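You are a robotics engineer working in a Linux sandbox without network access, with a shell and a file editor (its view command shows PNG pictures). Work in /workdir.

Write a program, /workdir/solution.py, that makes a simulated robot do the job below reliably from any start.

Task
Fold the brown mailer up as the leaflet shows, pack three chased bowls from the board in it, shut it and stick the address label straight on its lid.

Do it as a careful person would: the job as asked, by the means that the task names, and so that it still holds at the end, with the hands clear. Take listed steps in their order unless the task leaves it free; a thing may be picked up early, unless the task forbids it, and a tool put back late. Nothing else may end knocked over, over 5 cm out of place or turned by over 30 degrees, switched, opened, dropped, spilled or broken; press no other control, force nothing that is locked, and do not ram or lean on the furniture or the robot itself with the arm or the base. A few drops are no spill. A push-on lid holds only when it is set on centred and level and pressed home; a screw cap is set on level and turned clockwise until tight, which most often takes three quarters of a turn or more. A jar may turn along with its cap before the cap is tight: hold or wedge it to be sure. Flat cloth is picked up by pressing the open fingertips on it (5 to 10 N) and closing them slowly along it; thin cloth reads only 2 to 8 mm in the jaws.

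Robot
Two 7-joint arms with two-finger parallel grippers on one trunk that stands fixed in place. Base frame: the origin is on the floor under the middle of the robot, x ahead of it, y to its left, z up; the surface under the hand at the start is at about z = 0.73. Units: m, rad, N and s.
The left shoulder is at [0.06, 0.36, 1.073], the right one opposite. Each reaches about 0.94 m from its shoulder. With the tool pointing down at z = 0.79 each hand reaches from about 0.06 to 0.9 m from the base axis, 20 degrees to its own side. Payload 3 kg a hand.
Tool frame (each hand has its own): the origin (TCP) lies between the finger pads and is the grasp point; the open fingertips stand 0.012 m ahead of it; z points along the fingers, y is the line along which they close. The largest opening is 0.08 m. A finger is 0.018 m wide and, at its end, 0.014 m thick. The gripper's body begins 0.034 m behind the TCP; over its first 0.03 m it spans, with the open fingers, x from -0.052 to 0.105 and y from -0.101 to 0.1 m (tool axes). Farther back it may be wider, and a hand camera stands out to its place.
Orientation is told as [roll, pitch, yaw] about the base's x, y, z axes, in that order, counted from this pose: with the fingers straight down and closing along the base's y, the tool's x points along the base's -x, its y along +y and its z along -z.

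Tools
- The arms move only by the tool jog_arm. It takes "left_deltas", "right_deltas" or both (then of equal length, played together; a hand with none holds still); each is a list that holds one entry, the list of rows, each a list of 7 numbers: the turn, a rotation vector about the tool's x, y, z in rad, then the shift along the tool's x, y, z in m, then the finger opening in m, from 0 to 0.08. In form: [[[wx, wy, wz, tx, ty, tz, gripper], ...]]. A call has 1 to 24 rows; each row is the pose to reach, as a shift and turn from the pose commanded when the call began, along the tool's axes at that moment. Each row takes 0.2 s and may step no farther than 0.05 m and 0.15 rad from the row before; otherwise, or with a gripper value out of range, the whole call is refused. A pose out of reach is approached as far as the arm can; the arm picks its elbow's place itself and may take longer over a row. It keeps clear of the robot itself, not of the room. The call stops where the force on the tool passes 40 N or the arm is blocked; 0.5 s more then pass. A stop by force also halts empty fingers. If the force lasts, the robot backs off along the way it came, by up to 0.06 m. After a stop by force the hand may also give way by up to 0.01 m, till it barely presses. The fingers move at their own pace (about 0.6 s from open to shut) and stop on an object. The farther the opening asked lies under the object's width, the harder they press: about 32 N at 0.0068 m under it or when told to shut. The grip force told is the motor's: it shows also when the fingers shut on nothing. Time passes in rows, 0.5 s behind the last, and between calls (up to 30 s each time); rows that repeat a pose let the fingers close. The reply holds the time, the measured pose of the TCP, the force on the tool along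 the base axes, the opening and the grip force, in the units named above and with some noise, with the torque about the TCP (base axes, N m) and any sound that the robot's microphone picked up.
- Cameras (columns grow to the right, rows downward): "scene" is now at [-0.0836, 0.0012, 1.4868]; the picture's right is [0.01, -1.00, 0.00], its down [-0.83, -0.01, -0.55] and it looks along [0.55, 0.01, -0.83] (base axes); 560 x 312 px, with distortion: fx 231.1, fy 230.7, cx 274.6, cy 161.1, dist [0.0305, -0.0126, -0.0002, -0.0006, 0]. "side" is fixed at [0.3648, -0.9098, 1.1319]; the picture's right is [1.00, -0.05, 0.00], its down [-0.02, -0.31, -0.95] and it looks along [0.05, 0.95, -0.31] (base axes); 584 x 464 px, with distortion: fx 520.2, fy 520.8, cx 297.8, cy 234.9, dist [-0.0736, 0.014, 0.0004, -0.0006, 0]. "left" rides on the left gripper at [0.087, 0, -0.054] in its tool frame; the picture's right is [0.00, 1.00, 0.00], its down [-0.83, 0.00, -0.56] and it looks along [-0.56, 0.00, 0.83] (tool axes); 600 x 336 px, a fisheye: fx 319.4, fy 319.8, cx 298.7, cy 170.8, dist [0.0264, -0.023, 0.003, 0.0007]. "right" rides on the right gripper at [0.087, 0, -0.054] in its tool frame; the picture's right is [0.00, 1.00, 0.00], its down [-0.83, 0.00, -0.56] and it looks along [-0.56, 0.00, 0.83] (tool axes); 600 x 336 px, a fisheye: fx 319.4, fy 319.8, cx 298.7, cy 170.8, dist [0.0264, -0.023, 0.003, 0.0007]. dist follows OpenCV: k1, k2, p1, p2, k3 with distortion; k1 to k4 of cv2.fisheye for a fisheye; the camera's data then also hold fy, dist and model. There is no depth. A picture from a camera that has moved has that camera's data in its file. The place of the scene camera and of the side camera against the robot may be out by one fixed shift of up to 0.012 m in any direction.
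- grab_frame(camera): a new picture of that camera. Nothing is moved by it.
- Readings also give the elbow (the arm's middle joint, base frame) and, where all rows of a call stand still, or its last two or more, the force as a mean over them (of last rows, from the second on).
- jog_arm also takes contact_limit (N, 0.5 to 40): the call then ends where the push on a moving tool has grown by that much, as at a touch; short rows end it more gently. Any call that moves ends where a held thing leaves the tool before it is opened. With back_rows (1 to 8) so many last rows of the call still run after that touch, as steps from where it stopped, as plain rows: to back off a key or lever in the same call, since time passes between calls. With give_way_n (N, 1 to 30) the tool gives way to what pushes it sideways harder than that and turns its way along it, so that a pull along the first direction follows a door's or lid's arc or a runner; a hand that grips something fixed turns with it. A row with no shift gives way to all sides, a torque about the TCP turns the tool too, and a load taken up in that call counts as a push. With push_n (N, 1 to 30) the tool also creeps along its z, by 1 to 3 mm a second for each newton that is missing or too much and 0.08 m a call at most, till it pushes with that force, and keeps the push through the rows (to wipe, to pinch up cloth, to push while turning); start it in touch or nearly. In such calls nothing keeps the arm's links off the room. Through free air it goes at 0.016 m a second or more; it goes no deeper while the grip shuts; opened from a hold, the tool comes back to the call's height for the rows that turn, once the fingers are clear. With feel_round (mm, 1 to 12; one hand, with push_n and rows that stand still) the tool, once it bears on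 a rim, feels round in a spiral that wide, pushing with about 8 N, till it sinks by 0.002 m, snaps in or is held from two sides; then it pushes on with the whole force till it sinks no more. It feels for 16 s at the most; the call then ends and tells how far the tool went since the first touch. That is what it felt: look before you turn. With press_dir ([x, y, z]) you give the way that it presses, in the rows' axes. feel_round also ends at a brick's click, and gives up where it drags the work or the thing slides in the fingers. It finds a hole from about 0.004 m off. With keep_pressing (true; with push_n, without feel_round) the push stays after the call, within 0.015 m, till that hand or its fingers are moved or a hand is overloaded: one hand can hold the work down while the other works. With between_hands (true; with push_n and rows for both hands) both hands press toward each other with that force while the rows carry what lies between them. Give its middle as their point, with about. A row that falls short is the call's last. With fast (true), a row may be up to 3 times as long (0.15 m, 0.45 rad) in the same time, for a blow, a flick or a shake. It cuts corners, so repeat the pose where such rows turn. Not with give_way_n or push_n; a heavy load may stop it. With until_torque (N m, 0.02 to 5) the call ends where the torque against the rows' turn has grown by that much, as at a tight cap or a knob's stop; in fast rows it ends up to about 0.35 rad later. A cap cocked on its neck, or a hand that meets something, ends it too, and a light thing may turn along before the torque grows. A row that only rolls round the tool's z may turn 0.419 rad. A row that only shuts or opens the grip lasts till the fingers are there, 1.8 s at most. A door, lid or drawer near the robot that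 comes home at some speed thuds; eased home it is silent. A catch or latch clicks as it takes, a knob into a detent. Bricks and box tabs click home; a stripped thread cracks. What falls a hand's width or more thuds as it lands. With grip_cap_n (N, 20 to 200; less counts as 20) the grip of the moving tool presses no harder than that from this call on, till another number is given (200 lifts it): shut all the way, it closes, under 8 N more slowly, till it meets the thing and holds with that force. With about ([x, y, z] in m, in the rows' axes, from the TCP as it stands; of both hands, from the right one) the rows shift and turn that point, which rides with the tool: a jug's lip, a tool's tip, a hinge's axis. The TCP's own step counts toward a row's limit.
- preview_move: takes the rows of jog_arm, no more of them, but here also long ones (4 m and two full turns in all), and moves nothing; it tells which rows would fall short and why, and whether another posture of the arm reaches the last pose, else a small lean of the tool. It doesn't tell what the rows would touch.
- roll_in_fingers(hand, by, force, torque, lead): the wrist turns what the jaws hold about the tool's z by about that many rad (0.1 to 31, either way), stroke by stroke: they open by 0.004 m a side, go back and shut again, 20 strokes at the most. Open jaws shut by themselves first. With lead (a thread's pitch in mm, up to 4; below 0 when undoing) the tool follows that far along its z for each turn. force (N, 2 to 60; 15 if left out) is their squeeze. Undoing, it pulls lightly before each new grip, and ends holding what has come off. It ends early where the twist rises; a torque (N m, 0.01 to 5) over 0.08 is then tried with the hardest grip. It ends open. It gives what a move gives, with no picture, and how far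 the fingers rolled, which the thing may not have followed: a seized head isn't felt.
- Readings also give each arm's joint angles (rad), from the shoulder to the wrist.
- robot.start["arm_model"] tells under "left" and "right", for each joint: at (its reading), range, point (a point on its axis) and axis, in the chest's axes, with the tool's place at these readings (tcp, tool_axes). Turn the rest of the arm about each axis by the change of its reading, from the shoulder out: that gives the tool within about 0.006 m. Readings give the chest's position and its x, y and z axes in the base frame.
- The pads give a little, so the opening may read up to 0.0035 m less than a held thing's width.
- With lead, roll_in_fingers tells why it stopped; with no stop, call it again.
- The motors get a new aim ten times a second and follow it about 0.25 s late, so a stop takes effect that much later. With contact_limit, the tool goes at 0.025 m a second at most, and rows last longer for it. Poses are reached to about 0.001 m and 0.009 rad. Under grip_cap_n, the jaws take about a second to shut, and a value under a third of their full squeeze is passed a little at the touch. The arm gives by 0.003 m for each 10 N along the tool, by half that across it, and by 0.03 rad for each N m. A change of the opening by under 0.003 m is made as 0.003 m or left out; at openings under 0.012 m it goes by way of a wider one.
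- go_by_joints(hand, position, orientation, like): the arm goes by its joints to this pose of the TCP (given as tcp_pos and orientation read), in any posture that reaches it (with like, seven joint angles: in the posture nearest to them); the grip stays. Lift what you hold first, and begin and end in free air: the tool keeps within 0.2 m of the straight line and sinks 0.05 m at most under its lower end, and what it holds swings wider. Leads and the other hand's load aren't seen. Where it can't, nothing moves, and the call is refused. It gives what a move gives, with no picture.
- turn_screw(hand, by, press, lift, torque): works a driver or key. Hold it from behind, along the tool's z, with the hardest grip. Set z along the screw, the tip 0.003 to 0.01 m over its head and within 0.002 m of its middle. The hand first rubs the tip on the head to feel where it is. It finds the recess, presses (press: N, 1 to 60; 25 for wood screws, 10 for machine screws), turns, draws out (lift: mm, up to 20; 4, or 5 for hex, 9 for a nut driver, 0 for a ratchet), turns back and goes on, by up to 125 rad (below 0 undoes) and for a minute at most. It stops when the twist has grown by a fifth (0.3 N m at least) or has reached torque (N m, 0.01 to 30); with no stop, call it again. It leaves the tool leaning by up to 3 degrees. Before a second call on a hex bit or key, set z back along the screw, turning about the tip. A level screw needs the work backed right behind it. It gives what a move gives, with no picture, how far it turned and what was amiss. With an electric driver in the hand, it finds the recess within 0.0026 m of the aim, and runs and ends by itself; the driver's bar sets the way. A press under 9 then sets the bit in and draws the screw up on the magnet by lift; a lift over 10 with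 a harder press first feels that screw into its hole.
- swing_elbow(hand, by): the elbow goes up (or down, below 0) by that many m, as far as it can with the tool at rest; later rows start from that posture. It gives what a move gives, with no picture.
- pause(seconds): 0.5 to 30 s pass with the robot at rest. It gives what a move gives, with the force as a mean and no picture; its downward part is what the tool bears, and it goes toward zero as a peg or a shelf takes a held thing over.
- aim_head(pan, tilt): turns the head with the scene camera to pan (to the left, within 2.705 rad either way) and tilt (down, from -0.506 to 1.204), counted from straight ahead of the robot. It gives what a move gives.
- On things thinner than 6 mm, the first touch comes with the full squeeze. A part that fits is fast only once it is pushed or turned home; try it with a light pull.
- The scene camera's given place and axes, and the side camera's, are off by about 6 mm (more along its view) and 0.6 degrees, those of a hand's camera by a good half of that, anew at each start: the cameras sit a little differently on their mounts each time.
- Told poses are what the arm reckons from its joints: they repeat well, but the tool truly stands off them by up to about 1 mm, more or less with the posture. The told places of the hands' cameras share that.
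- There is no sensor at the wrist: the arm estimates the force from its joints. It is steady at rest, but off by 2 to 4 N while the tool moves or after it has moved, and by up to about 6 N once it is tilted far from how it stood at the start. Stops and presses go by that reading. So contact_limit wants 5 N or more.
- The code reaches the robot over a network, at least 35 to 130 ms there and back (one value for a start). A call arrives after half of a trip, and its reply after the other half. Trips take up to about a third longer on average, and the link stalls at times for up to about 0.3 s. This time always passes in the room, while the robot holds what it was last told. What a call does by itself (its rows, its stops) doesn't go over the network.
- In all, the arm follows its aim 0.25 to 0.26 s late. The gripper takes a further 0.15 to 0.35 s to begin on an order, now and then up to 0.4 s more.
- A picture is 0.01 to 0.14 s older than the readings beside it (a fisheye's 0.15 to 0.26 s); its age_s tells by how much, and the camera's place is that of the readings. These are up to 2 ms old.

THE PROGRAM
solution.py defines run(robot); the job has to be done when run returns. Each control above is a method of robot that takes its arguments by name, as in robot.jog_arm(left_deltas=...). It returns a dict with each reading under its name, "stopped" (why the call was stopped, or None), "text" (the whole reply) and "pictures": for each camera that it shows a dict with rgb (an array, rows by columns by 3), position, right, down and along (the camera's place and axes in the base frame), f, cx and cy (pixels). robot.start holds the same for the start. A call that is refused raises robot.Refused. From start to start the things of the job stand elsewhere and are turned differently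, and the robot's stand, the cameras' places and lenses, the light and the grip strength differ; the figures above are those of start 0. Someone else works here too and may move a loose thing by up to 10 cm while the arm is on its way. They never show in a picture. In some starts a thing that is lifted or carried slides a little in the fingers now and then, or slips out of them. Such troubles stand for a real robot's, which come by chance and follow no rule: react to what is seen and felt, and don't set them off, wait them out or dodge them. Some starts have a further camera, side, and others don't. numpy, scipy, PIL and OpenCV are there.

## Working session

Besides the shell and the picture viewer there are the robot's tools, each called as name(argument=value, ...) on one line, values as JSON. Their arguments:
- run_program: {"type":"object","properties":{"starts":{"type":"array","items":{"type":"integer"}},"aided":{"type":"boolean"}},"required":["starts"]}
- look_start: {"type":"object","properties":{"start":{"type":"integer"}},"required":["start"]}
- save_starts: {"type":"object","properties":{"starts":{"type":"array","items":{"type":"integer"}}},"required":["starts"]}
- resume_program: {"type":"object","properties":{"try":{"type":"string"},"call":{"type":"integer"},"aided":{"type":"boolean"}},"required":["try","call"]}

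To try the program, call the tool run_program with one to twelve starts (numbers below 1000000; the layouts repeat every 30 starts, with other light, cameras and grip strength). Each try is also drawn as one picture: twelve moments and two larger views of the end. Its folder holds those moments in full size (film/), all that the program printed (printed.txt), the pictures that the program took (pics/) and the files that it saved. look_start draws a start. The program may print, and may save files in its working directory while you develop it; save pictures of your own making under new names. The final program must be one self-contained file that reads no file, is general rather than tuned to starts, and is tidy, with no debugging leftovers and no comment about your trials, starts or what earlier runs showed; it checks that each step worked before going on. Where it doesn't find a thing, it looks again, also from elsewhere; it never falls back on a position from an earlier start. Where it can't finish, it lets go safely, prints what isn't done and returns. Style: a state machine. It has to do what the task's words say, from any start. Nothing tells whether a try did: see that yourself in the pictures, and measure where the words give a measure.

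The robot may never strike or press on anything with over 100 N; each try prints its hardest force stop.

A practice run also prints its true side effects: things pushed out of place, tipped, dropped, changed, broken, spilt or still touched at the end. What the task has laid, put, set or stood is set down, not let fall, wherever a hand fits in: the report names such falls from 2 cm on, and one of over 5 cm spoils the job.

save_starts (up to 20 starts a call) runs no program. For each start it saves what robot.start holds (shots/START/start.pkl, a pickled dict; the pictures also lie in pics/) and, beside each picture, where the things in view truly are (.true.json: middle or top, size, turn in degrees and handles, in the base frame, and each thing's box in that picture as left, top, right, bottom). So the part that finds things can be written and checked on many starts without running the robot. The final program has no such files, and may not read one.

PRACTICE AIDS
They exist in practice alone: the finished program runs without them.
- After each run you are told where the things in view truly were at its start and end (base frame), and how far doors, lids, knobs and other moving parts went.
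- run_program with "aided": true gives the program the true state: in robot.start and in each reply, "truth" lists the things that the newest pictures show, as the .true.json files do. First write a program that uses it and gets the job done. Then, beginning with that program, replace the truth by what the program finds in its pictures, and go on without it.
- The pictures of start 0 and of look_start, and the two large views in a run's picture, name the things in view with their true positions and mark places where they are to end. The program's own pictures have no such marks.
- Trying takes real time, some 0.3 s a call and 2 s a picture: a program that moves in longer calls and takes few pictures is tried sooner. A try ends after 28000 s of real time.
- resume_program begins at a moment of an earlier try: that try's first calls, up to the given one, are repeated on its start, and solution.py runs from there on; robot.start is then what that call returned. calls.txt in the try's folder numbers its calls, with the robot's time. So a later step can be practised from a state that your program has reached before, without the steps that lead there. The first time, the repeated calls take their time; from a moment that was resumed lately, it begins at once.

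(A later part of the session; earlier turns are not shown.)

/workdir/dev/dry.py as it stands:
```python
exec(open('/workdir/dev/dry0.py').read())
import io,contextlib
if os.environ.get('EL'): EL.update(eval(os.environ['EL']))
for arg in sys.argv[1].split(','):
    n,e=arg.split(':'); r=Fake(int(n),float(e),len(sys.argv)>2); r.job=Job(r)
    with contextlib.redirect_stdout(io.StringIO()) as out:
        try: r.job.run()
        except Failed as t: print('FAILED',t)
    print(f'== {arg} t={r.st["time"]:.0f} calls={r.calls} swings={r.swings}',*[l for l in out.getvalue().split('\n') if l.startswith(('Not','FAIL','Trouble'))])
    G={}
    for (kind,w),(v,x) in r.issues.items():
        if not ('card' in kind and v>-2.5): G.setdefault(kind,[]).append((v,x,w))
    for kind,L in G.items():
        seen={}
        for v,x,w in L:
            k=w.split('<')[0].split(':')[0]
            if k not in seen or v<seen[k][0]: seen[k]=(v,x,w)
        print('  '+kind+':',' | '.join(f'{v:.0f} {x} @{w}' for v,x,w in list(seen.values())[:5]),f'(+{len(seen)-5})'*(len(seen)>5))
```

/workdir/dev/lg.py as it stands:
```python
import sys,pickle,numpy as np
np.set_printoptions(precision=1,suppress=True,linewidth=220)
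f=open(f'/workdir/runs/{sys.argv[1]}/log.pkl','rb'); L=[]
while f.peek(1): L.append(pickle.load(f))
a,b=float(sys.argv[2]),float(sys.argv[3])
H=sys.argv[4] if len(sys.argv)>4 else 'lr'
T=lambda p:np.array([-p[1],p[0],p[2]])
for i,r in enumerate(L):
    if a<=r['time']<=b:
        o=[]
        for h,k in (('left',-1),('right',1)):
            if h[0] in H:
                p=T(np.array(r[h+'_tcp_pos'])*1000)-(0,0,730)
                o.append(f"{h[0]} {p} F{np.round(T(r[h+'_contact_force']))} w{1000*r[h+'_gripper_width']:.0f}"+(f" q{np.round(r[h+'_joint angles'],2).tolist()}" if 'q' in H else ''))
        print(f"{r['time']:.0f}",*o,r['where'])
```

```bash
cd /workdir && python3 dev/lg.py 082_start7 72 103 lr | cut -c1-125; echo; python3 dev/lg.py 082_start9 74 95 lr | cut -c1-125; echo;  python3 dev/lg.py 082_start21 268 282 lq | cut -c1-150; echo; python3 dev/lg.py 082_start14 935 950 rq | cut -c1-150
```

```text
73 l [-111.5  414.4  171.2] F[ 2. -1.  1.] w0 r [ 67.1 383.3  89.7] F[-2.  1.  1.] w0 pin:2<lift_front:11
75 l [-63.8 485.6  94.3] F[ 3. -1.  2.] w0 r [ 67.  383.3  89.7] F[-2.  1.  2.] w0 pin:2<lift_front:11
77 l [-63.9 485.5  31.2] F[ 2. -1.  3.] w80 r [ 66.9 383.2  89.8] F[-2.  1.  2.] w0 pin:3<lift_front:11
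78 l [-63.6 485.7  19. ] F[-0. -4. 14.] w80 r [ 67.1 382.6  89.7] F[-2.  1.  2.] w0 pin:4<lift_front:11
79 l [-63.6 485.7  18.7] F[-0. -5. 17.] w79 r [ 67.1 382.5  89.7] F[-2.  1.  2.] w0 bear_down:1<pin:5
80 l [-63.9 485.9  18.8] F[-0. -6. 19.] w79 r [ 37.6 382.1  31.2] F[ 1.  0. -1.] w80 lift_front:12<succeeds:2
83 l [-63.9 485.9  18.8] F[-0. -6. 18.] w79 r [ 36.7 381.7  10.2] F[-2. -3.  1.] w80 lift_front:13<succeeds:2
84 l [-64.2 487.4  18.9] F[ 0. -2. 16.] w80 r [ 37.8 389.7   9.2] F[-0. -8. -1.] w80 lift_front:16<succeeds:2
89 l [-65.6 489.9  18.6] F[-0.  5. 11.] w80 r [ 32.7 409.   44. ] F[-0. -2.  1.] w12 lift_front:17<succeeds:2
90 l [-65.6 490.   22.1] F[ 2. -1.  1.] w80 r [ 32.5 409.8  44.6] F[-0. -1.  0.] w13 lift_front:19<succeeds:2
96 l [-65.8 490.5  22.5] F[2. 1. 2.] w80 r [ 32.4 409.7  44.8] F[ 0. -3.  0.] w7 close_on:1<lift_front:20
97 l [-65.8 490.5  22.5] F[2. 1. 2.] w80 r [ 32.4 409.7  44.8] F[ 0. -3.  0.] w7 succeeds:2<withdraw:10
99 l [-65.6 489.6  19.6] F[-1.  6. 15.] w80 r [ 32.3 408.6  43.7] F[-1. -6. -1.] w7 succeeds:2<withdraw:10

74 l [-51.7 587.1  18.8] F[-2. -3.  9.] w79 r [ 73.4 478.8  89.6] F[-1. -2. -1.] w0 pin:4<lift_front:11
75 l [-51.7 587.2  18.3] F[-3. -5. 14.] w78 r [ 73.4 478.7  89.7] F[-1. -2. -1.] w0 bear_down:1<pin:5
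76 l [-51.7 587.1  18.1] F[-2. -4. 14.] w78 r [ 43.6 478.7  31.5] F[-0. -1.  1.] w80 lift_front:12<succeeds:2
79 l [-51.7 587.1  18.1] F[-3. -5. 14.] w78 r [ 43.9 479.4  10.1] F[ 0. -1.  0.] w80 lift_front:13<succeeds:2
80 l [-51.4 587.7  18.1] F[-2. -2. 13.] w79 r [ 43.7 486.7   9.5] F[ 1. -3. -1.] w80 lift_front:16<succeeds:2
85 l [-53.6 591.3  18.5] F[-4.  6. 12.] w80 r [ 40.5 504.8  43.6] F[ 0. -4. -2.] w13 lift_front:17<succeeds:2
88 l [-53.  591.1  23.1] F[-0.  0.  1.] w79 r [ 40.  505.4  44.5] F[-1. -0.  0.] w13 lift_front:19<succeeds:2
89 l [-53.  591.7  23.6] F[0. 2. 2.] w79 r [ 39.6 504.7  44.5] F[-1. -3.  0.] w4 close_on:1<lift_front:20
90 l [-82.7 585.9 104.8] F[-1.  1.  2.] w79 r [ 39.8 505.6  44.7] F[-1. -1.  1.] w3 lift_front:21<succeeds:2
92 l [-82.3 586.1 104.9] F[-1.  1.  1.] w79 r [ 42.8 499.9  41.4] F[-2.  0.  5.] w3 lift_front:22<succeeds:2
94 l [-157.4  448.7  246.5] F[-2.  0.  2.] w79 r [ 43.1 499.6  41.4] F[-2. -0.  6.] w3 rest:2<look:3

269 l [-236.9  450.2  247.2] F[-1. -1. -1.] w70 q[0.31, -0.28, -0.0, 2.64, 0.0, 0.78, -0.51] rest:2<look:3
270 l [-236.9  450.2  247.1] F[-1. -1. -1.] w70 q[0.31, -0.28, -0.0, 2.64, 0.0, 0.78, -0.51] look:4<succeeds:2
274 l [-275.   560.6   87.5] F[ 0. -1.  1.] w70 q[0.15, 0.36, 0.01, 2.36, -0.01, 0.43, -1.39] pin:2<push_back_over:6
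275 l [-274.6  561.2   24.1] F[ 1. -2.  1.] w50 q[0.15, 0.53, 0.01, 2.32, -0.03, 0.3, -1.38] pin:3<push_back_over:6
277 l [-274.6  560.6   14.7] F[-2. -6. 16.] w50 q[0.15, 0.55, 0.01, 2.31, -0.03, 0.28, -1.38] pin:4<push_back_over:6
278 l [-274.6  560.6   14.7] F[-2. -6. 16.] w50 q[0.15, 0.55, 0.01, 2.31, -0.03, 0.28, -1.38] bear_down:1<pin:5
279 l [-274.6  560.6   14.7] F[-3. -7. 17.] w50 q[0.15, 0.55, 0.01, 2.31, -0.03, 0.28, -1.38] push_back_over:7<succeeds:2
281 l [-274.8  561.4   14.8] F[-2. -2. -0.] w50 q[0.15, 0.55, 0.02, 2.31, -0.03, 0.28, -1.38] push_back_over:7<succeeds:2

935 r [273.1 276.1 188.3] F[ 1.  0. -3.] w44 q[-0.62, 0.3, 1.49, 2.68, -0.75, 1.73, 0.86] take_label:9<stick_label:3
937 r [273.5 275.8 118.2] F[ 1.  0. -2.] w44 q[-0.26, 0.57, 1.05, 2.61, -0.9, 1.72, 1.06] take_label:10<stick_label:3
938 r [287.2 302.2  88. ] F[ 1.  0. -2.] w44 q[-0.23, 0.64, 0.92, 2.56, -1.02, 1.7, 1.06] take_label:11<stick_label:3
940 r [286.  302.   91.4] F[ 0. -4. 12.] w2 q[-0.22, 0.64, 0.92, 2.56, -1.02, 1.71, 1.07] take_label:12<stick_label:3
944 r [279.6 290.9 158.5] F[ 2.  1. -4.] w0 q[-0.42, 0.38, 1.22, 2.65, -0.84, 1.7, 0.91] take_label:13<stick_label:3
946 r [232.7 292.1 235.7] F[ 1.  1. -3.] w0 q[-0.71, 0.23, 1.66, 2.56, -0.66, 1.82, 0.74] lift:6<succeeds:2
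947 r [232.8 292.2 235.7] F[ 2.  1. -3.] w0 q[-0.7, 0.22, 1.65, 2.55, -0.66, 1.82, 0.74] label_on_lid:1<stick_label:1
949 r [232.7 292.2 235.7] F[ 2.  1. -3.] w0 q[-0.7, 0.22, 1.65, 2.55, -0.66, 1.82, 0.74] label_on_lid:1<stick_label:1
```

```bash
cd /workdir && python3 dev/lg.py 082_start21 270 284 rq | cut -c1-150; python3 dev/lg.py 082_start21 72 92 lr | cut -c1-125; python3 dev/dry.py 21:515 card; ls runs/082_start21/film | tr '\n' ' '; grep -n -A3 ' 27[89]\.[0-9] \| 28[01]\.[0-9] ' runs/082_start21/calls.txt | cut -c1-220 | head
```

```text
274 r [ 83.5 449.9 246.6] F[ 2.  0. -1.] w0 q[0.45, -0.08, 0.17, 2.42, 0.02, 0.79, -0.22] pin:2<push_back_over:6
275 r [ 83.6 449.9 246.5] F[ 2.  0. -1.] w0 q[0.45, -0.08, 0.17, 2.42, 0.02, 0.79, -0.22] pin:3<push_back_over:6
277 r [ 83.6 449.6 246.7] F[ 2.  0. -1.] w0 q[0.45, -0.08, 0.17, 2.42, 0.02, 0.79, -0.22] pin:4<push_back_over:6
278 r [ 83.6 449.6 246.7] F[ 2.  0. -1.] w0 q[0.45, -0.08, 0.17, 2.42, 0.02, 0.79, -0.22] bear_down:1<pin:5
279 r [116.1 603.7 220.7] F[-0. -2. -2.] w0 q[0.36, 0.26, 0.06, 2.08, -0.08, 0.73, 0.07] push_back_over:7<succeeds:2
281 r [148.4 756.8 196.3] F[-0.  0. -0.] w0 q[0.3, 0.62, 0.0, 1.59, -0.07, 0.77, 0.35] push_back_over:7<succeeds:2
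282 r [147.9 748.3 245.2] F[ 1.  1. -2.] w0 q[0.3, 0.54, 0.0, 1.6, -0.07, 0.85, 0.35] lift:6<succeeds:2
72 l [-132.1  637.2   18.4] F[-1. -6. 13.] w79 r [-33.  530.2  31.2] F[-0.  1.  1.] w80 lift_front:12<succeeds:2
74 l [-132.1  637.2   18.4] F[-1. -6. 13.] w79 r [-34.1 530.5  10.5] F[2. 1. 1.] w80 lift_front:13<succeeds:2
76 l [-132.1  638.4   18.6] F[-1. -2. 12.] w80 r [-34.4 539.    8.4] F[ 3. -4. -0.] w80 lift_front:16<succeeds:2
81 l [-134.2  641.2   18.6] F[-5.  6. 10.] w80 r [-38.1 556.5  43.4] F[ 1. -1. -1.] w12 lift_front:17<succeeds:2
82 l [-134.3  641.    22.8] F[-0. -0. -1.] w80 r [-38.7 557.2  44.3] F[0. 1. 0.] w13 lift_front:19<succeeds:2
88 l [-134.3  641.4   23. ] F[-0.  2. -1.] w80 r [-38.6 557.2  44.4] F[ 0. -1.  0.] w7 close_on:1<lift_front:20
89 l [-134.3  641.4   23. ] F[-0.  2. -1.] w80 r [-38.6 557.2  44.4] F[ 0. -1.  0.] w7 succeeds:2<withdraw:10
91 l [-134.2  640.5   19.5] F[-3.  7. 12.] w80 r [-38.4 556.1  42.8] F[ 1. -3.  0.] w7 succeeds:2<withdraw:10
== 21:515 t=809 calls=272 swings=106
  card right: -3 front:tip @let_go:4<crease_front:17 | -7 right wing:body @lift_back:8<succeeds:2 
  limit left: 0 j7 @fold_ear:10<fold_ears:5 | 0 j6 @fold_tuck:9<succeeds:2 
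  REACH left: -2 [ 1.7  1.1 -1.2  2.4  0.  -0.5 -0.4] @fold_tuck:9<succeeds:2 
  gap: 19 body/body @fold_tuck:9<succeeds:2 | 14 fork/body @shut:14<succeeds:2 
00_0s.png 01_17s.png 02_56s.png 03_75s.png 04_96s.png 05_119s.png 06_150s.png 07_176s.png 08_211s.png 09_252s.png 10_314s.png 11_355s.png 151:151 279.0 s go_by_joints
152:152 280.8 s go_by_joints
153-153 282.4 s jog_arm
154-154 286.1 s jog_arm
155-155 288.2 s go_by_joints
```

```bash
cd /workdir && wc -l src/*.py && cat src/a_geo.py src/b_arms.py
```

```text
  168 src/a_geo.py
  249 src/b_arms.py
  193 src/c_moves.py
   77 src/d_layout.py
  199 src/d_scene.py
  200 src/d_view.py
  711 src/e_job.py
 1797 total
"""Folds a roll-end mailer, packs three bowls in it, shuts it and labels it.

Lengths are in mm and angles in degrees, except where the robot's own calls are made.
The mailer's frame has its origin on the table under the middle of the base, X toward
the right side wall, Y toward the lid and Z up.
"""
import copy
import re
from collections import namedtuple

import cv2
import numpy as np
from scipy import ndimage, optimize
from scipy.spatial.transform import Rotation

LEFT, RIGHT = -1, 1
HAND = {LEFT: "left", RIGHT: "right"}
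EX, EY, EZ = np.eye(3)


def vec(*values):
    return np.array(values, float)


def sin(angle):
    return np.sin(np.radians(angle))


def cos(angle):
    return np.cos(np.radians(angle))


def turn(axis, angle):
    return Rotation.from_rotvec(np.radians(angle) * np.asarray(axis, float)).as_matrix()


def wrap(angle):
    return (angle + 180) % 360 - 180


def steps(first, last, size):
    """Evenly spaced values after `first` up to `last`, at most `size` apart."""
    return np.linspace(first, last, int(np.ceil(abs(last - first) / size - 1e-9)) + 1)[1:]


class Pose:
    """A rigid placement; `a @ b` chains two, `a(points)` places points."""

    def __init__(self, p=(0, 0, 0), R=np.eye(3)):
        self.p, self.R = np.array(p, float), R

    def __matmul__(self, other):
        return Pose(self(other.p), self.R @ other.R)

    def __call__(self, points):
        return np.asarray(points, float) @ self.R.T + self.p

    def inverse(self):
        return Pose(-self.R.T @ self.p, self.R.T)

    def shifted(self, *shift):
        return Pose(self.p + shift, self.R)


def yaw_of(pose):
    return np.degrees(np.arctan2(pose.R[1, 0], pose.R[0, 0]))


def hinge(point, axis, angle):
    R = turn(axis, angle)
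    return Pose(point - R @ np.asarray(point, float), R)


# ---------------------------------------------------------------- the hand

TIP = 11.7                      # how far the fingertips stand ahead of the TCP
DOWN = np.diag([1.0, -1.0, -1.0])


def attitude(side, heading, lean=0.0, toward=0.0):
    """Axes of a hand that points down with its camera toward `heading` and whose wrist
    then leans toward `toward`. Headings count from outward (0) to backward (90)."""
    if side == LEFT:
        heading, toward = 180 - heading, 180 - toward
    return turn((-sin(toward), cos(toward), 0), lean) @ turn(EZ, heading) @ DOWN


def place(point, R, on_tool=(0, 0, TIP)):
    """The tool pose with axes R that brings the tool's point `on_tool` to `point`."""
    return Pose(np.asarray(point, float) - R @ np.asarray(on_tool, float), R)


def hand_boxes(opening):
    """The gripper as boxes (low corner, high corner) in its tool frame, fingertips first."""
    half = opening / 2
    boxes = []
    for reach, top, end in ((14, -9, TIP), (19, -19, -9), (26, -34, -19)):
        boxes += [((-9, half, top), (9, half + reach, end)), ((-9, -half - reach, top), (9, -half, end))]
    boxes += [((-20, -102, -70), (20, 102, -34)), ((-26, -102, -108), (26, 102, -70)),
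              ((-52, -16, -80), (-20, 16, -36)), ((20, -7, -85), (80, 7, -58)),
              ((70, -20, -85), (108, 20, -41)), ((-42, -42, -270), (42, 42, -108))]
    return np.array(boxes, float)


# ---------------------------------------------------------------- the blank

CARD = 3.0
MID = CARD / 2                  # the creases lie in the middle of the card
HALF_DEPTH, HALF_WIDTH = 59.0, 103.2
FRONT_HEIGHT, WALL_HEIGHT = 52.5, 53.2
WALL_TOP, INNER_HEIGHT = 6.7, 51.4
LID_DEPTH, TUCK_DEPTH = 114.4, 47.4
EAR_X, WING_X, WING_DEPTH = 100.0, 92.0, 44.0
LID_Y = HALF_DEPTH + WALL_HEIGHT
TUCK_Y = LID_Y + LID_DEPTH


def blank():
    """Panels of the flat blank: name -> (parent, point on its crease, crease axis, outline)."""
    def mirrored(half):
        return half + [(-x, y) for x, y in half[::-1]]

    def arc(x, y, radius, first, last, count):
        return [(x + radius * cos(a), y + radius * sin(a)) for a in np.linspace(first, last, count)]

    edge, end = -HALF_DEPTH - FRONT_HEIGHT, TUCK_Y + TUCK_DEPTH
    panels = {
        "base": (None, (0, 0), EX, mirrored([(HALF_WIDTH, -HALF_DEPTH), (HALF_WIDTH, HALF_DEPTH)])),
        "front": ("base", (0, -HALF_DEPTH), -EX,
                  mirrored(arc(0, edge, 10, 80, 0, 5) + [(EAR_X, edge), (EAR_X, -HALF_DEPTH)])),
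        "back": ("base", (0, HALF_DEPTH), EX, mirrored([(EAR_X, HALF_DEPTH), (EAR_X, LID_Y)])),
        "lid": ("back", (0, LID_Y), EX, mirrored([(WING_X, LID_Y), (WING_X, TUCK_Y)])),
        "tuck": ("lid", (0, TUCK_Y), EX, mirrored([(88, TUCK_Y)] + arc(68, end - 20, 20, 0, 90, 6))),
    }
    top_x = HALF_WIDTH + WALL_HEIGHT
    inner_x = top_x + WALL_TOP
    end_x = inner_x + INNER_HEIGHT
    ear = [(EAR_X, 62), (155, 62), (155, 95), (132, 109), (EAR_X, 110)]
    wing = [(WING_X, 114), (107, 120), (120, 131), (130, 146), (136, 164), (136, 204), (WING_X, 220)]
    inner = [(inner_x, -56.5), (end_x, -53.5), (end_x, -42), (end_x + 3, -42), (end_x + 3, -20), (end_x, -20)]
    inner += [(x, -y) for x, y in inner[::-1]]
    for side, name in HAND.items():
        def add(part, parent, x, outline):
            panels[f"{name} {part}"] = (parent, (side * x, 0), -side * EY, [(side * u, v) for u, v in outline])

        add("front ear", "front", EAR_X, [(x, -y) for x, y in ear])
        add("back ear", "back", EAR_X, ear)
        add("wing", "lid", WING_X, wing)
        add("outer", "base", HALF_WIDTH, [(HALF_WIDTH, -60.5), (top_x, -60.5), (top_x, 60.5), (HALF_WIDTH, 60.5)])
        add("top", f"{name} outer", top_x, [(top_x, -58), (inner_x, -58), (inner_x, 58), (top_x, 58)])
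        add("inner", f"{name} top", inner_x, inner)
    return {name: (parent, vec(*point, MID), axis, np.array([(x, y, MID) for x, y in outline]))
            for name, (parent, point, axis, outline) in panels.items()}


PANELS = blank()


def fold(angles):
    """For each panel, the pose that takes it from the flat blank to these crease angles."""
    poses = {}
    for name, (parent, point, axis, _) in PANELS.items():
        poses[name] = poses[parent] @ hinge(point, axis, angles.get(name, 0.0)) if parent else Pose()
    return poses


def part(side, name):
    return f"{HAND[side]} {name}"


# ---------------------------------------------------------------- the arms

TABLE = Pose((0, 0, 730), turn(EZ, -90))    # the working frame, as the robot's base sees it
TO_TABLE = TABLE.inverse()
UPSIDE_DOWN = np.diag([-1.0, 1.0, -1.0])    # the tool's axes where its orientation reads zero
UPPER_ARM = 2
SHOULDER, WRIST = vec(360, 60, 343), vec(0, 0, -207)
REACH = 770.0                   # how far from its shoulder a hand stands upright on the table
STRAY = 30.0                    # mm by which a move by the joints may leave the straight line
ROW_SHIFT, ROW_TURN, ROWS = 48.0, 8.4, 24
GENTLE = 3.0                    # mm a row for coming into touch
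OVERLOAD, SLIPPED = "passed its limit", "left the tool"
MID_HEADING = -52.0             # the middle of the wrist's range


class Failed(Exception):
    """A step did not work out."""


def lean_and_heading(side, R):
    """Splits a hand's axes into a lean (rotation vector) and a heading within the wrist's range."""
    axis = np.cross(EZ, -R[:, 2])
    size = np.linalg.norm(axis)
    lean = axis * np.arctan2(size, -R[2, 2]) / max(size, 1e-9)
    camera = Rotation.from_rotvec(-lean).apply(R[:, 0])
    heading = np.degrees(np.arctan2(camera[1], side * camera[0]))
    return lean, MID_HEADING + wrap(heading - MID_HEADING)


def between(side, a, b, shares):
    """Poses on the way from a to b that keep the wrist within its range."""
    (lean_a, heading_a), (lean_b, heading_b) = lean_and_heading(side, a.R), lean_and_heading(side, b.R)
    return [Pose(a.p + s * (b.p - a.p),
                 Rotation.from_rotvec(lean_a + s * (lean_b - lean_a)).as_matrix()
                 @ attitude(side, heading_a + s * (heading_b - heading_a))) for s in shares]


def clear_of_shoulder(side, point):
    """The point, moved ahead if need be so that the elbow does not fold up to its stop."""
    x, y, z = point
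    return vec(x, max(y, SHOULDER[1] + np.sqrt(max(340 ** 2 - (side * x - SHOULDER[0]) ** 2, 240 ** 2))), z)


def upright_or_leaning(side, point):
    """The pose of a hand over the point; near the shoulder its wrist leans ahead, to spare the elbow its stop."""
    short = clear_of_shoulder(side, point)[1] - point[1] - 15
    return place(point, attitude(side, -90, np.clip(short / 3.8, 0, 25), 90), (0, 0, 0))


def turn_size(a, b):
    return np.degrees(Rotation.from_matrix(a.R.T @ b.R).magnitude())


class Hand:
    """What one hand was last told (aim, opening) and what it last reported."""

    def __init__(self, side, start):
        self.side, self.name = side, HAND[side]
        self.model = {key: np.array(value) for key, value in start["arm_model"][self.name].items()
                      if key in ("at", "range", "point", "axis", "tcp", "tool_axes")}
        self.chest = TO_TABLE @ Pose(1000 * np.array(start["chest position"]))
        self.limits = self.model["range"].T + [[0.12], [-0.12]]
        self.read(start)
        self.aim, self.opening = self.pose, min(self.width, 80.0)

    def read(self, reply):
        R = Rotation.from_euler("xyz", reply[f"{self.name}_orientation"]).as_matrix() @ UPSIDE_DOWN
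        self.pose = TO_TABLE @ Pose(1000 * np.array(reply[f"{self.name}_tcp_pos"]), R)
        self.force = TO_TABLE.R @ reply[f"{self.name}_contact_force"]
        self.width = 1000 * reply[f"{self.name}_gripper_width"]
        self.joints = np.array(reply[f"{self.name}_joint angles"])

    def linkage(self, joints):
        """The joints' places and the tool's pose at these joint angles."""
        pose, points = self.chest, []
        for point, axis, angle in zip(1000 * self.model["point"], self.model["axis"], joints - self.model["at"]):
            points.append(pose(point))
            pose = pose @ hinge(point, axis / np.linalg.norm(axis), np.degrees(angle))
        return np.array(points), pose @ Pose(1000 * self.model["tcp"], self.model["tool_axes"].T)

    def swivel(self, joints):
        """How far the elbow is swung outward about the line from shoulder to wrist."""
        shoulder, elbow, wrist = self.linkage(joints)[0][1::2]
        level = np.cross(wrist - shoulder, EZ)
        up = np.cross(level, wrist - shoulder) / np.linalg.norm(wrist - shoulder)
        return np.degrees(np.arctan2(self.side * level @ (elbow - shoulder), up @ (elbow - shoulder)))

    def solve(self, pose, joints, misposture):
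        """Joint angles near `joints` that put the tool at `pose` and keep `misposture` small."""
        def misfit(joints):
            tool = self.linkage(joints)[1]
            twist = Rotation.from_matrix(tool.R @ pose.R.T).as_rotvec()
            return np.hstack([tool.p - pose.p, 300 * twist, misposture(joints)])

        return optimize.least_squares(misfit, np.clip(joints, *self.limits), bounds=self.limits, ftol=1e-4).x

    def postures(self, pose, elbow):
        """Joint angles on the way from an upright tool, with the arm in an upright plane, to the pose
        with the elbow swung out by `elbow`; the wrist stays where it is."""
        lean, heading = lean_and_heading(self.side, pose.R)
        upright = place(pose(WRIST), attitude(self.side, heading), WRIST)
        bearing = np.arctan2(SHOULDER[0] - self.side * upright.p[0], upright.p[1] - SHOULDER[1])
        joints = [bearing, 0.2, 0, 2.2, 0, 0.9, bearing - np.radians(heading + 90)]
        postures = [self.solve(upright, joints, lambda joints: 2 * joints[UPPER_ARM])]
        shares = steps(0, 1, 12 / max(abs(elbow), np.degrees(np.linalg.norm(lean)), 1))
        for share, tilted in zip(shares, between(self.side, upright, pose, shares)):
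            def misposture(joints):
                return 0.05 * (self.swivel(joints) - share * elbow) if elbow else 2 * joints[UPPER_ARM]

            postures.append(self.solve(place(pose(WRIST), tilted.R, WRIST), postures[-1], misposture))
        return postures

    def route(self, first, last, splits=3):
        """Postures up to `last` that keep the tool near the straight line from where `first` has it."""
        joints = (first + last) / 2
        middle = between(self.side, self.linkage(first)[1], self.linkage(last)[1], [0.5])[0]
        stray = self.linkage(joints)[1]
        if not splits or np.linalg.norm(stray.p - middle.p) + turn_size(stray, middle) < STRAY:
            return [last]
        joints = self.solve(middle, joints, lambda other: 3 * (other - joints))
        return self.route(first, joints, splits - 1) + self.route(joints, last, splits - 1)

    def row(self, pose, opening):
        step = self.aim.inverse() @ pose
        return [*map(float, Rotation.from_matrix(step.R).as_rotvec()), *map(float, step.p / 1000), opening / 1000]


class Arms:
    """Moves the hands along lists of poses; a number in such a list sets the finger opening."""

    def __init__(self, robot):
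        self.robot = robot
        self.hands = {side: Hand(side, robot.start) for side in HAND}
        self.clicks = 0
        self.trail = []     # the aims passed since the last move through free air

    def __getitem__(self, side):
        return self.hands[side]

    def read(self, reply):
        self.clicks += sum(line.count("click") for line in re.findall("heard:.*", reply["text"]))
        for hand in self.hands.values():
            hand.read(reply)
        return reply

    def rows(self, paths, pace):
        """Cuts the paths into rows; the hands pass their n-th poses together."""
        legs = {}
        for side, path in paths.items():
            pose, opening, legs[side] = self[side].aim, self[side].opening, []
            for item in path:
                if isinstance(item, Pose):
                    legs[side].append((pose, item, opening))
                    pose = item
                else:
                    opening = float(item)
            if not path or not isinstance(path[-1], Pose):
                legs[side].append((pose, pose, opening))
        rows = {side: [] for side in paths}
        for n in range(max(map(len, legs.values()))):
            now = {side: leg[n] if n < len(leg) else (leg[-1][1], *leg[-1][1:]) for side, leg in legs.items()}
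            count = 1
            for side, (a, b, _) in now.items():
                way = between(side, a, b, np.linspace(0, 1, 9))
                turned = 8 * max(map(turn_size, way, way[1:]))
                count = max(count, np.linalg.norm(b.p - a.p) / pace, turned / ROW_TURN)
            for side, (a, b, opening) in now.items():
                rows[side] += [(pose, opening) for pose in between(side, a, b, steps(0, 1, 1 / count))]
        return rows

    def jog(self, rows):
        """One call of the robot; tells how many rows it played, and why if not all."""
        deltas = {f"{HAND[side]}_deltas": [[self[side].row(*row) for row in rows[side]]] for side in rows}
        reply = self.read(self.robot.jog_arm(**deltas))
        short = re.search("out of reach.*", reply["text"])
        trouble = reply["stopped"] or (short and short[0])
        row = trouble and re.search(r"row (\d+)", trouble)
        played = ROWS if not trouble else int(row[1]) - 1 if row else 0
        self.trail.append({side: [self[side].aim] + [pose for pose, _ in rows[side][:played]] for side in rows})
        for side in rows:
            self[side].aim, self[side].opening = rows[side][-1]
        for side in HAND if reply["stopped"] else rows if trouble else ():
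            self[side].aim = self[side].pose
        return played, trouble

    def work(self, paths, pace=10.0, bears=(OVERLOAD, SLIPPED)):
        """Plays the paths at `pace` mm a row at most. The hands may be in touch with something.
        A few stops of the kinds that it `bears`, a jolt or card that yields to open fingers, are taken up again."""
        rows, setbacks = self.rows(paths, pace), 0
        resting = {side: [self[side].aim] for side in HAND if side not in paths}
        gripping = [hand for hand in self.hands.values() if not hand.opening and hand.width > 1]
        while any(rows.values()):
            played, trouble = self.jog({side: rows[side][:ROWS] for side in rows})
            rows = {side: rows[side][max(played - bool(trouble), 0):] for side in rows}
            if any(not hand.opening and (hand.width < 1 or SLIPPED in str(trouble)) for hand in gripping):
                self.trail = []
                raise Failed("what was held has slipped out of the fingers")
            if trouble:
                setbacks += 1
                if setbacks > 3 or not any(kind in trouble for kind in bears):
                    raise Failed(trouble)
                if resting:
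                    self.jog(self.first_rows(resting))
                again = self.first_rows({side: [rows[side][0][1], rows[side][0][0]] for side in rows}, whole=True)
                rows = {side: again[side] + rows[side][1:] for side in rows}

    def first_rows(self, paths, whole=False):
        return {side: rows if whole else rows[:ROWS] for side, rows in self.rows(paths, GENTLE).items()}

    def go(self, paths, pace=ROW_SHIFT):
        """A move that ends in free air, where the readings tell what the aims truly are."""
        self.trail = []
        self.work(paths, pace, bears=(SLIPPED,))
        self.trail = []
        for side in paths:
            self[side].aim = self[side].pose

    def retrace(self):
        """Takes the hands back the way they came, so that bent card unbends."""
        trail, self.trail = self.trail, []
        for paths in trail[::-1]:
            self.work({side: path[::-1] for side, path in paths.items()}, 20)

    def ease(self, *sides):
        """Takes the pressure off hands that press on something, without letting them slide."""
        self.work({side: [self[side].pose, self[side].pose.shifted(0, 0, 4)] for side in sides}, GENTLE)

    def travel(self, side, pose, elbow=0):
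        """A move through free air by the joints, which leaves the arm in a known posture."""
        hand, self.trail = self[side], []
        last = hand.postures(pose, elbow)[-1]
        if np.abs(last - hand.joints).max() < 0.03:
            return self.go({side: [pose]})
        for joints in hand.route(hand.joints, last):
            goal = TABLE @ hand.linkage(joints)[1]
            orientation = Rotation.from_matrix(goal.R @ UPSIDE_DOWN).as_euler("xyz")
            reply = self.read(self.robot.go_by_joints(hand=hand.name, position=(goal.p / 1000).tolist(),
                                                      orientation=orientation.tolist(), like=joints.tolist()))
            hand.aim = hand.pose
            if reply["stopped"]:
                raise Failed(reply["stopped"])

    def grip(self, side, opening):
        self.work({side: [opening]})

    def wait(self, seconds):
        self.read(self.robot.pause(seconds=seconds))
```

```bash
cd /workdir && cat src/c_moves.py
```

```text
# ---------------------------------------------------------------- where a hand stands, in the mailer's frame

SIDE_CHAIN = ("outer", "top", "inner")
BOXED = {"front": 90, "back": 90,
         **{part(side, name): 90 for side in HAND for name in ("front ear", "back ear", *SIDE_CHAIN)}}
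RIM = WALL_HEIGHT + CARD        # height of the finished walls and of the shut lid
FRONT_CORNER, BACK_CORNER = (-9, 0, TIP), (9, 0, TIP)   # edges of the shut fingertips

LIFTER_X, LIFTER_LEAN = 42.0, 14.0      # where the right hand takes the front wall, and how far it leans outward

LABEL_PLACE = (24, 0)
LABEL_FREE = 70.0               # so much of the held label stands out of the fingers
LABEL_LEAN = 48.0               # the held label stands this far off upright
LABEL_TOUCH = LABEL_FREE * cos(LABEL_LEAN)

# Attitudes along a stroke: (crease angle, heading, lean, toward).
BACK_EAR_STROKE = [(-24, 8, 18, -5), (0, 0, 18, 0), (15, -20, 18, -15), (30, -40, 18, -20), (45, -50, 18, -20),
                   (80, -60, 18, -20), (100, -80, 22, -30), (115, -90, 24, -40), (135, -90, 24, -50),
                   (145, -90, 23, -65)]
FRONT_EAR_STROKE = [(-40, -150, 15, -90), (50, -150, 15, -90), (80, -135, 15, -90), (110, -120, 15, -90),
                    (130, -105, 12, -30), (150, -105, 15, 30)]


def springs_back_to(deepest):
    """The angle at which a crease comes to rest after it was folded to `deepest`."""
    return 0.616 * (deepest - 5)


def stroke_attitude(side, stroke, angle):
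    at, heading, lean, toward = np.array(stroke, float).T
    heading, x, y = (np.interp(angle, at, values) for values in (heading, lean * cos(toward), lean * sin(toward)))
    return attitude(side, heading, np.hypot(x, y), np.degrees(np.arctan2(y, x)))


def against(point, normal, R):
    """The tool pose whose shut fingertips touch the plane through `point` from the side `normal`."""
    inward = R.T @ -normal
    reach = max((np.where(inward > 0, high, low) - (0, 0, TIP)) @ inward for low, high in hand_boxes(0)[:2])
    return place(point + normal * reach, R)


def in_notch(side, box, out, z):
    """Shut fingertips `z` above the table and `out` mm out of the flat blank's notch between back ear and wing."""
    point = box((side * (138.5 + 0.87 * out), 127.5 + out / 2, z))
    R = attitude(RIGHT, max(yaw_of(box), -8) - 165)
    x, y, _ = SHOULDER * (side, 1, 1) - point
    lean = max(np.hypot(x, y) - REACH, 0) / 3.6
    return place(point + 14 * sin(lean) * EZ, turn(vec(-y, x, 0) / np.hypot(x, y), lean) @ R)


def wall_point(wall, x, height, angle, off=0.0):
    """A point `off` mm off the outer face of the front or back wall, `height` from its crease."""
    way = -1 if wall == "front" else 1
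    return fold({wall: angle})[wall]((x, way * (HALF_DEPTH + height), -off))


def front_lift(angle, opening=80.0, gap=-3.0):
    """The right hand astride the front wall, which it lifts by its free edge with the near pad.
    The base comes up a little with it."""
    R = turn(EX, np.interp(angle, (0, 20, 40, 70, 90), (13, 22, 22, 10, 0))) @ attitude(RIGHT, 0, LIFTER_LEAN)
    edge = wall_point("front", LIFTER_X, FRONT_HEIGHT + gap * np.interp(angle, (35, 62), (1, 0)), angle)
    edge[2] += np.interp(angle, (0, 20, 70, 90), (0, 9, 9, 6))
    return place(edge, R, (0, opening / 2, TIP - np.interp(angle, (55, 90), (11, 27.5))))


def front_press(angle):
    """The left fingertips flat on the free edge of the front wall."""
    edge = wall_point("front", -86, FRONT_HEIGHT, angle)
    return place(edge, attitude(LEFT, 0))


def front_pinch(side, x, angle, lean, height=41):
    upright = Pose((side * x, -HALF_DEPTH, MID + height), attitude(side, 0, lean, 0))
    return hinge(vec(0, -HALF_DEPTH, MID), -EX, angle - 90) @ upright


def back_lift(angle):
    """The right finger reaching in from the side under the tuck flap, while back wall and lid lie low."""
    point = wall_point("back", 68, 186, angle, np.interp(angle, (20, 90), (36.5, 14.5)))
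    return place(point, attitude(RIGHT, -195, 45, 0))


def back_push(angle, height=198):
    R = attitude(RIGHT, -90, np.interp(angle, (55, 90, 130, 150), (-10, 0, 25, 18)), 90)
    return place(wall_point("back", np.interp(angle, (55, 125), (55, 20)), height, angle), R, BACK_CORNER)


def back_ear_push(side, angles, angle):
    """Opening and pose of a hand that straddles the back ear and pushes it with one pad."""
    name = part(side, "back ear")
    ear, R = fold({**angles, name: angle})[name], stroke_attitude(side, BACK_EAR_STROKE, angle)
    opening, normal = np.interp(angle, (100, 136), (80, 52)), -ear.R[:, 2]
    inward = R.T @ -normal
    point = ear((side * np.interp(angle, (40, 136), (145, 150)), 81, 0))
    point = point + normal * (9 * abs(inward[0]) - 20 * min(inward[2], 0))
    return opening, place(point, R, (0, -np.sign(inward[1]) * opening / 2, TIP))


def front_ear_push(side, angles, angle):
    name = part(side, "front ear")
    ear = fold({**angles, name: angle})[name]
    return 0.0, against(ear((side * 143, -79, 0)), -ear.R[:, 2], stroke_attitude(side, FRONT_EAR_STROKE, angle))


def side_point(side, chain, distance):
    """A point on the outer face of the inner wall, `distance` from the base along the card, and its normal."""
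    wall = fold({part(side, name): angle for name, angle in zip(SIDE_CHAIN, chain)})[part(side, "inner")]
    return wall((side * (HALF_WIDTH + distance), -5, 0)), -wall.R[:, 2]


def tipping(angle):
    """Tips the mailer backward about the crease of its back wall."""
    return hinge(vec(0, HALF_DEPTH, MID), -EX, angle)


def side_lift(side, angle, tipped=0.0):
    """The finger under the unfolded side: first its flank at the free edge, then its tip on the face."""
    R = attitude(side, -180, np.interp(angle, (20, 40, 60), (22, 30, 36)), np.interp(angle, (30, 60), (0, -35)))
    if angle <= 50:
        edge = side_point(side, (angle, 0, 0), 112.8)[0] + (0, -20, 80 * sin(tipped))
        return place(edge, R, (9, 0, TIP - 19))
    point, normal = side_point(side, (angle, 0, 0), 96)
    return against(point + (0, -15, 0), normal, R)


def straddle(side, x, z, opening):
    """A hand astride the side wall, with the pad of its inner finger `x` from the middle."""
    return place((side * (x + opening / 2), -5, z), attitude(side, -90))


def lid_pinch(side, angle):
    """A hand that holds the back wall and the unfolded lid by the far end of the tuck flap."""
    return hinge(vec(0, HALF_DEPTH, MID), EX, angle - 90) @ Pose((side * 35, HALF_DEPTH, MID + 203), attitude(side, 0, 15))


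def tuck_pinch(angle):
    flat = hinge(vec(0, TUCK_Y, MID), -EX, 90) @ Pose((-40, TUCK_Y, MID + 30), attitude(LEFT, 0))
    return fold({**BOXED, "tuck": angle})["tuck"] @ flat


def tuck_push(angle, opening=30):
    point = fold({**BOXED, "tuck": angle})["tuck"]((-40, TUCK_Y + np.interp(angle, (85, 95, 125), (40, 26, 33)), 0))
    return place(point + (0, np.interp(angle, (85, 95), (14, 0)) + opening / 2, 0), attitude(LEFT, 0))


def wing_push(side, angle):
    name = part(side, "wing")
    wing = fold({**BOXED, name: angle})[name]
    R = attitude(side, -180, 62, np.interp(angle, (0, 90, 150), (10, 0, -22)))
    return against(wing((side * (WING_X + 33), LID_Y + 42, 0)), -wing.R[:, 2], R)


def lid_draw(angle):
    """The right fingertips flat on the lid's front crease; they bear on it to draw it off upright."""
    crease = fold({**BOXED, "lid": angle})["lid"]((0, TUCK_Y, MID))
    return place(crease + (0, 6, MID + 0.5 - np.interp(angle, (15, 30), (3, 0))), attitude(RIGHT, 0))


def lid_straddle(lid, tuck, level=0.0):
    """Opening and pose of a hand with one fingertip on the lid and one on the tuck flap, which it
    bends to `tuck`. As `level` goes to 1 the hand rights itself about the fingertip on the lid."""
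    panels = fold({**BOXED, "lid": lid, "tuck": tuck})
    on_lid = panels["lid"]((0, TUCK_Y - 35, 0))
    _, y, z = on_lid - panels["tuck"]((0, TUCK_Y + 30, 0))
    opening, lean = np.hypot(y, z) + 5 * level, np.degrees(np.arctan2(z, y)) * (1 - level)
    return opening, place(on_lid + (4, 0, 0), attitude(RIGHT, 0, lean, -90) @ turn(EY, -14), (8, -opening / 2, TIP))


def backstop():
    """The open left hand behind the back wall, clear of a right hand that works on the lid."""
    return place((0, HALF_DEPTH - 1, 46), turn(EY, -12) @ attitude(LEFT, 90, 23, 90), (-9, 47, TIP))


def label_pinch(x, y, z):
    """The right hand coming from the left, with its pads in a plane that rises toward the robot
    and their leading corner at this point."""
    return place((x, y, z), attitude(RIGHT, 0, LABEL_LEAN, -90) @ turn(EY, 58), FRONT_CORNER)


HELD_LABEL = label_pinch(0, 0, 0).inverse() @ Pose(R=turn(EX, LABEL_LEAN - 93)) @ Pose((8, LABEL_FREE - 40, 0))


def label_holder():
    """The left fingertips on the far end of the label, leaning back from the right hand."""
    return against(vec(LABEL_PLACE[0], LABEL_PLACE[1] + 27, RIM), EZ, attitude(LEFT, 90, 35, 80))


def label_lowered(height):
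    """The pinch when the label's far edge lies in its place on the lid and the pads are `height` above it."""
    x, y = LABEL_PLACE
    return label_pinch(x - 8, y + 40 - np.sqrt(LABEL_FREE ** 2 - min(height, LABEL_TOUCH) ** 2) + 1.5 * (height < LABEL_TOUCH), RIM + height)
```

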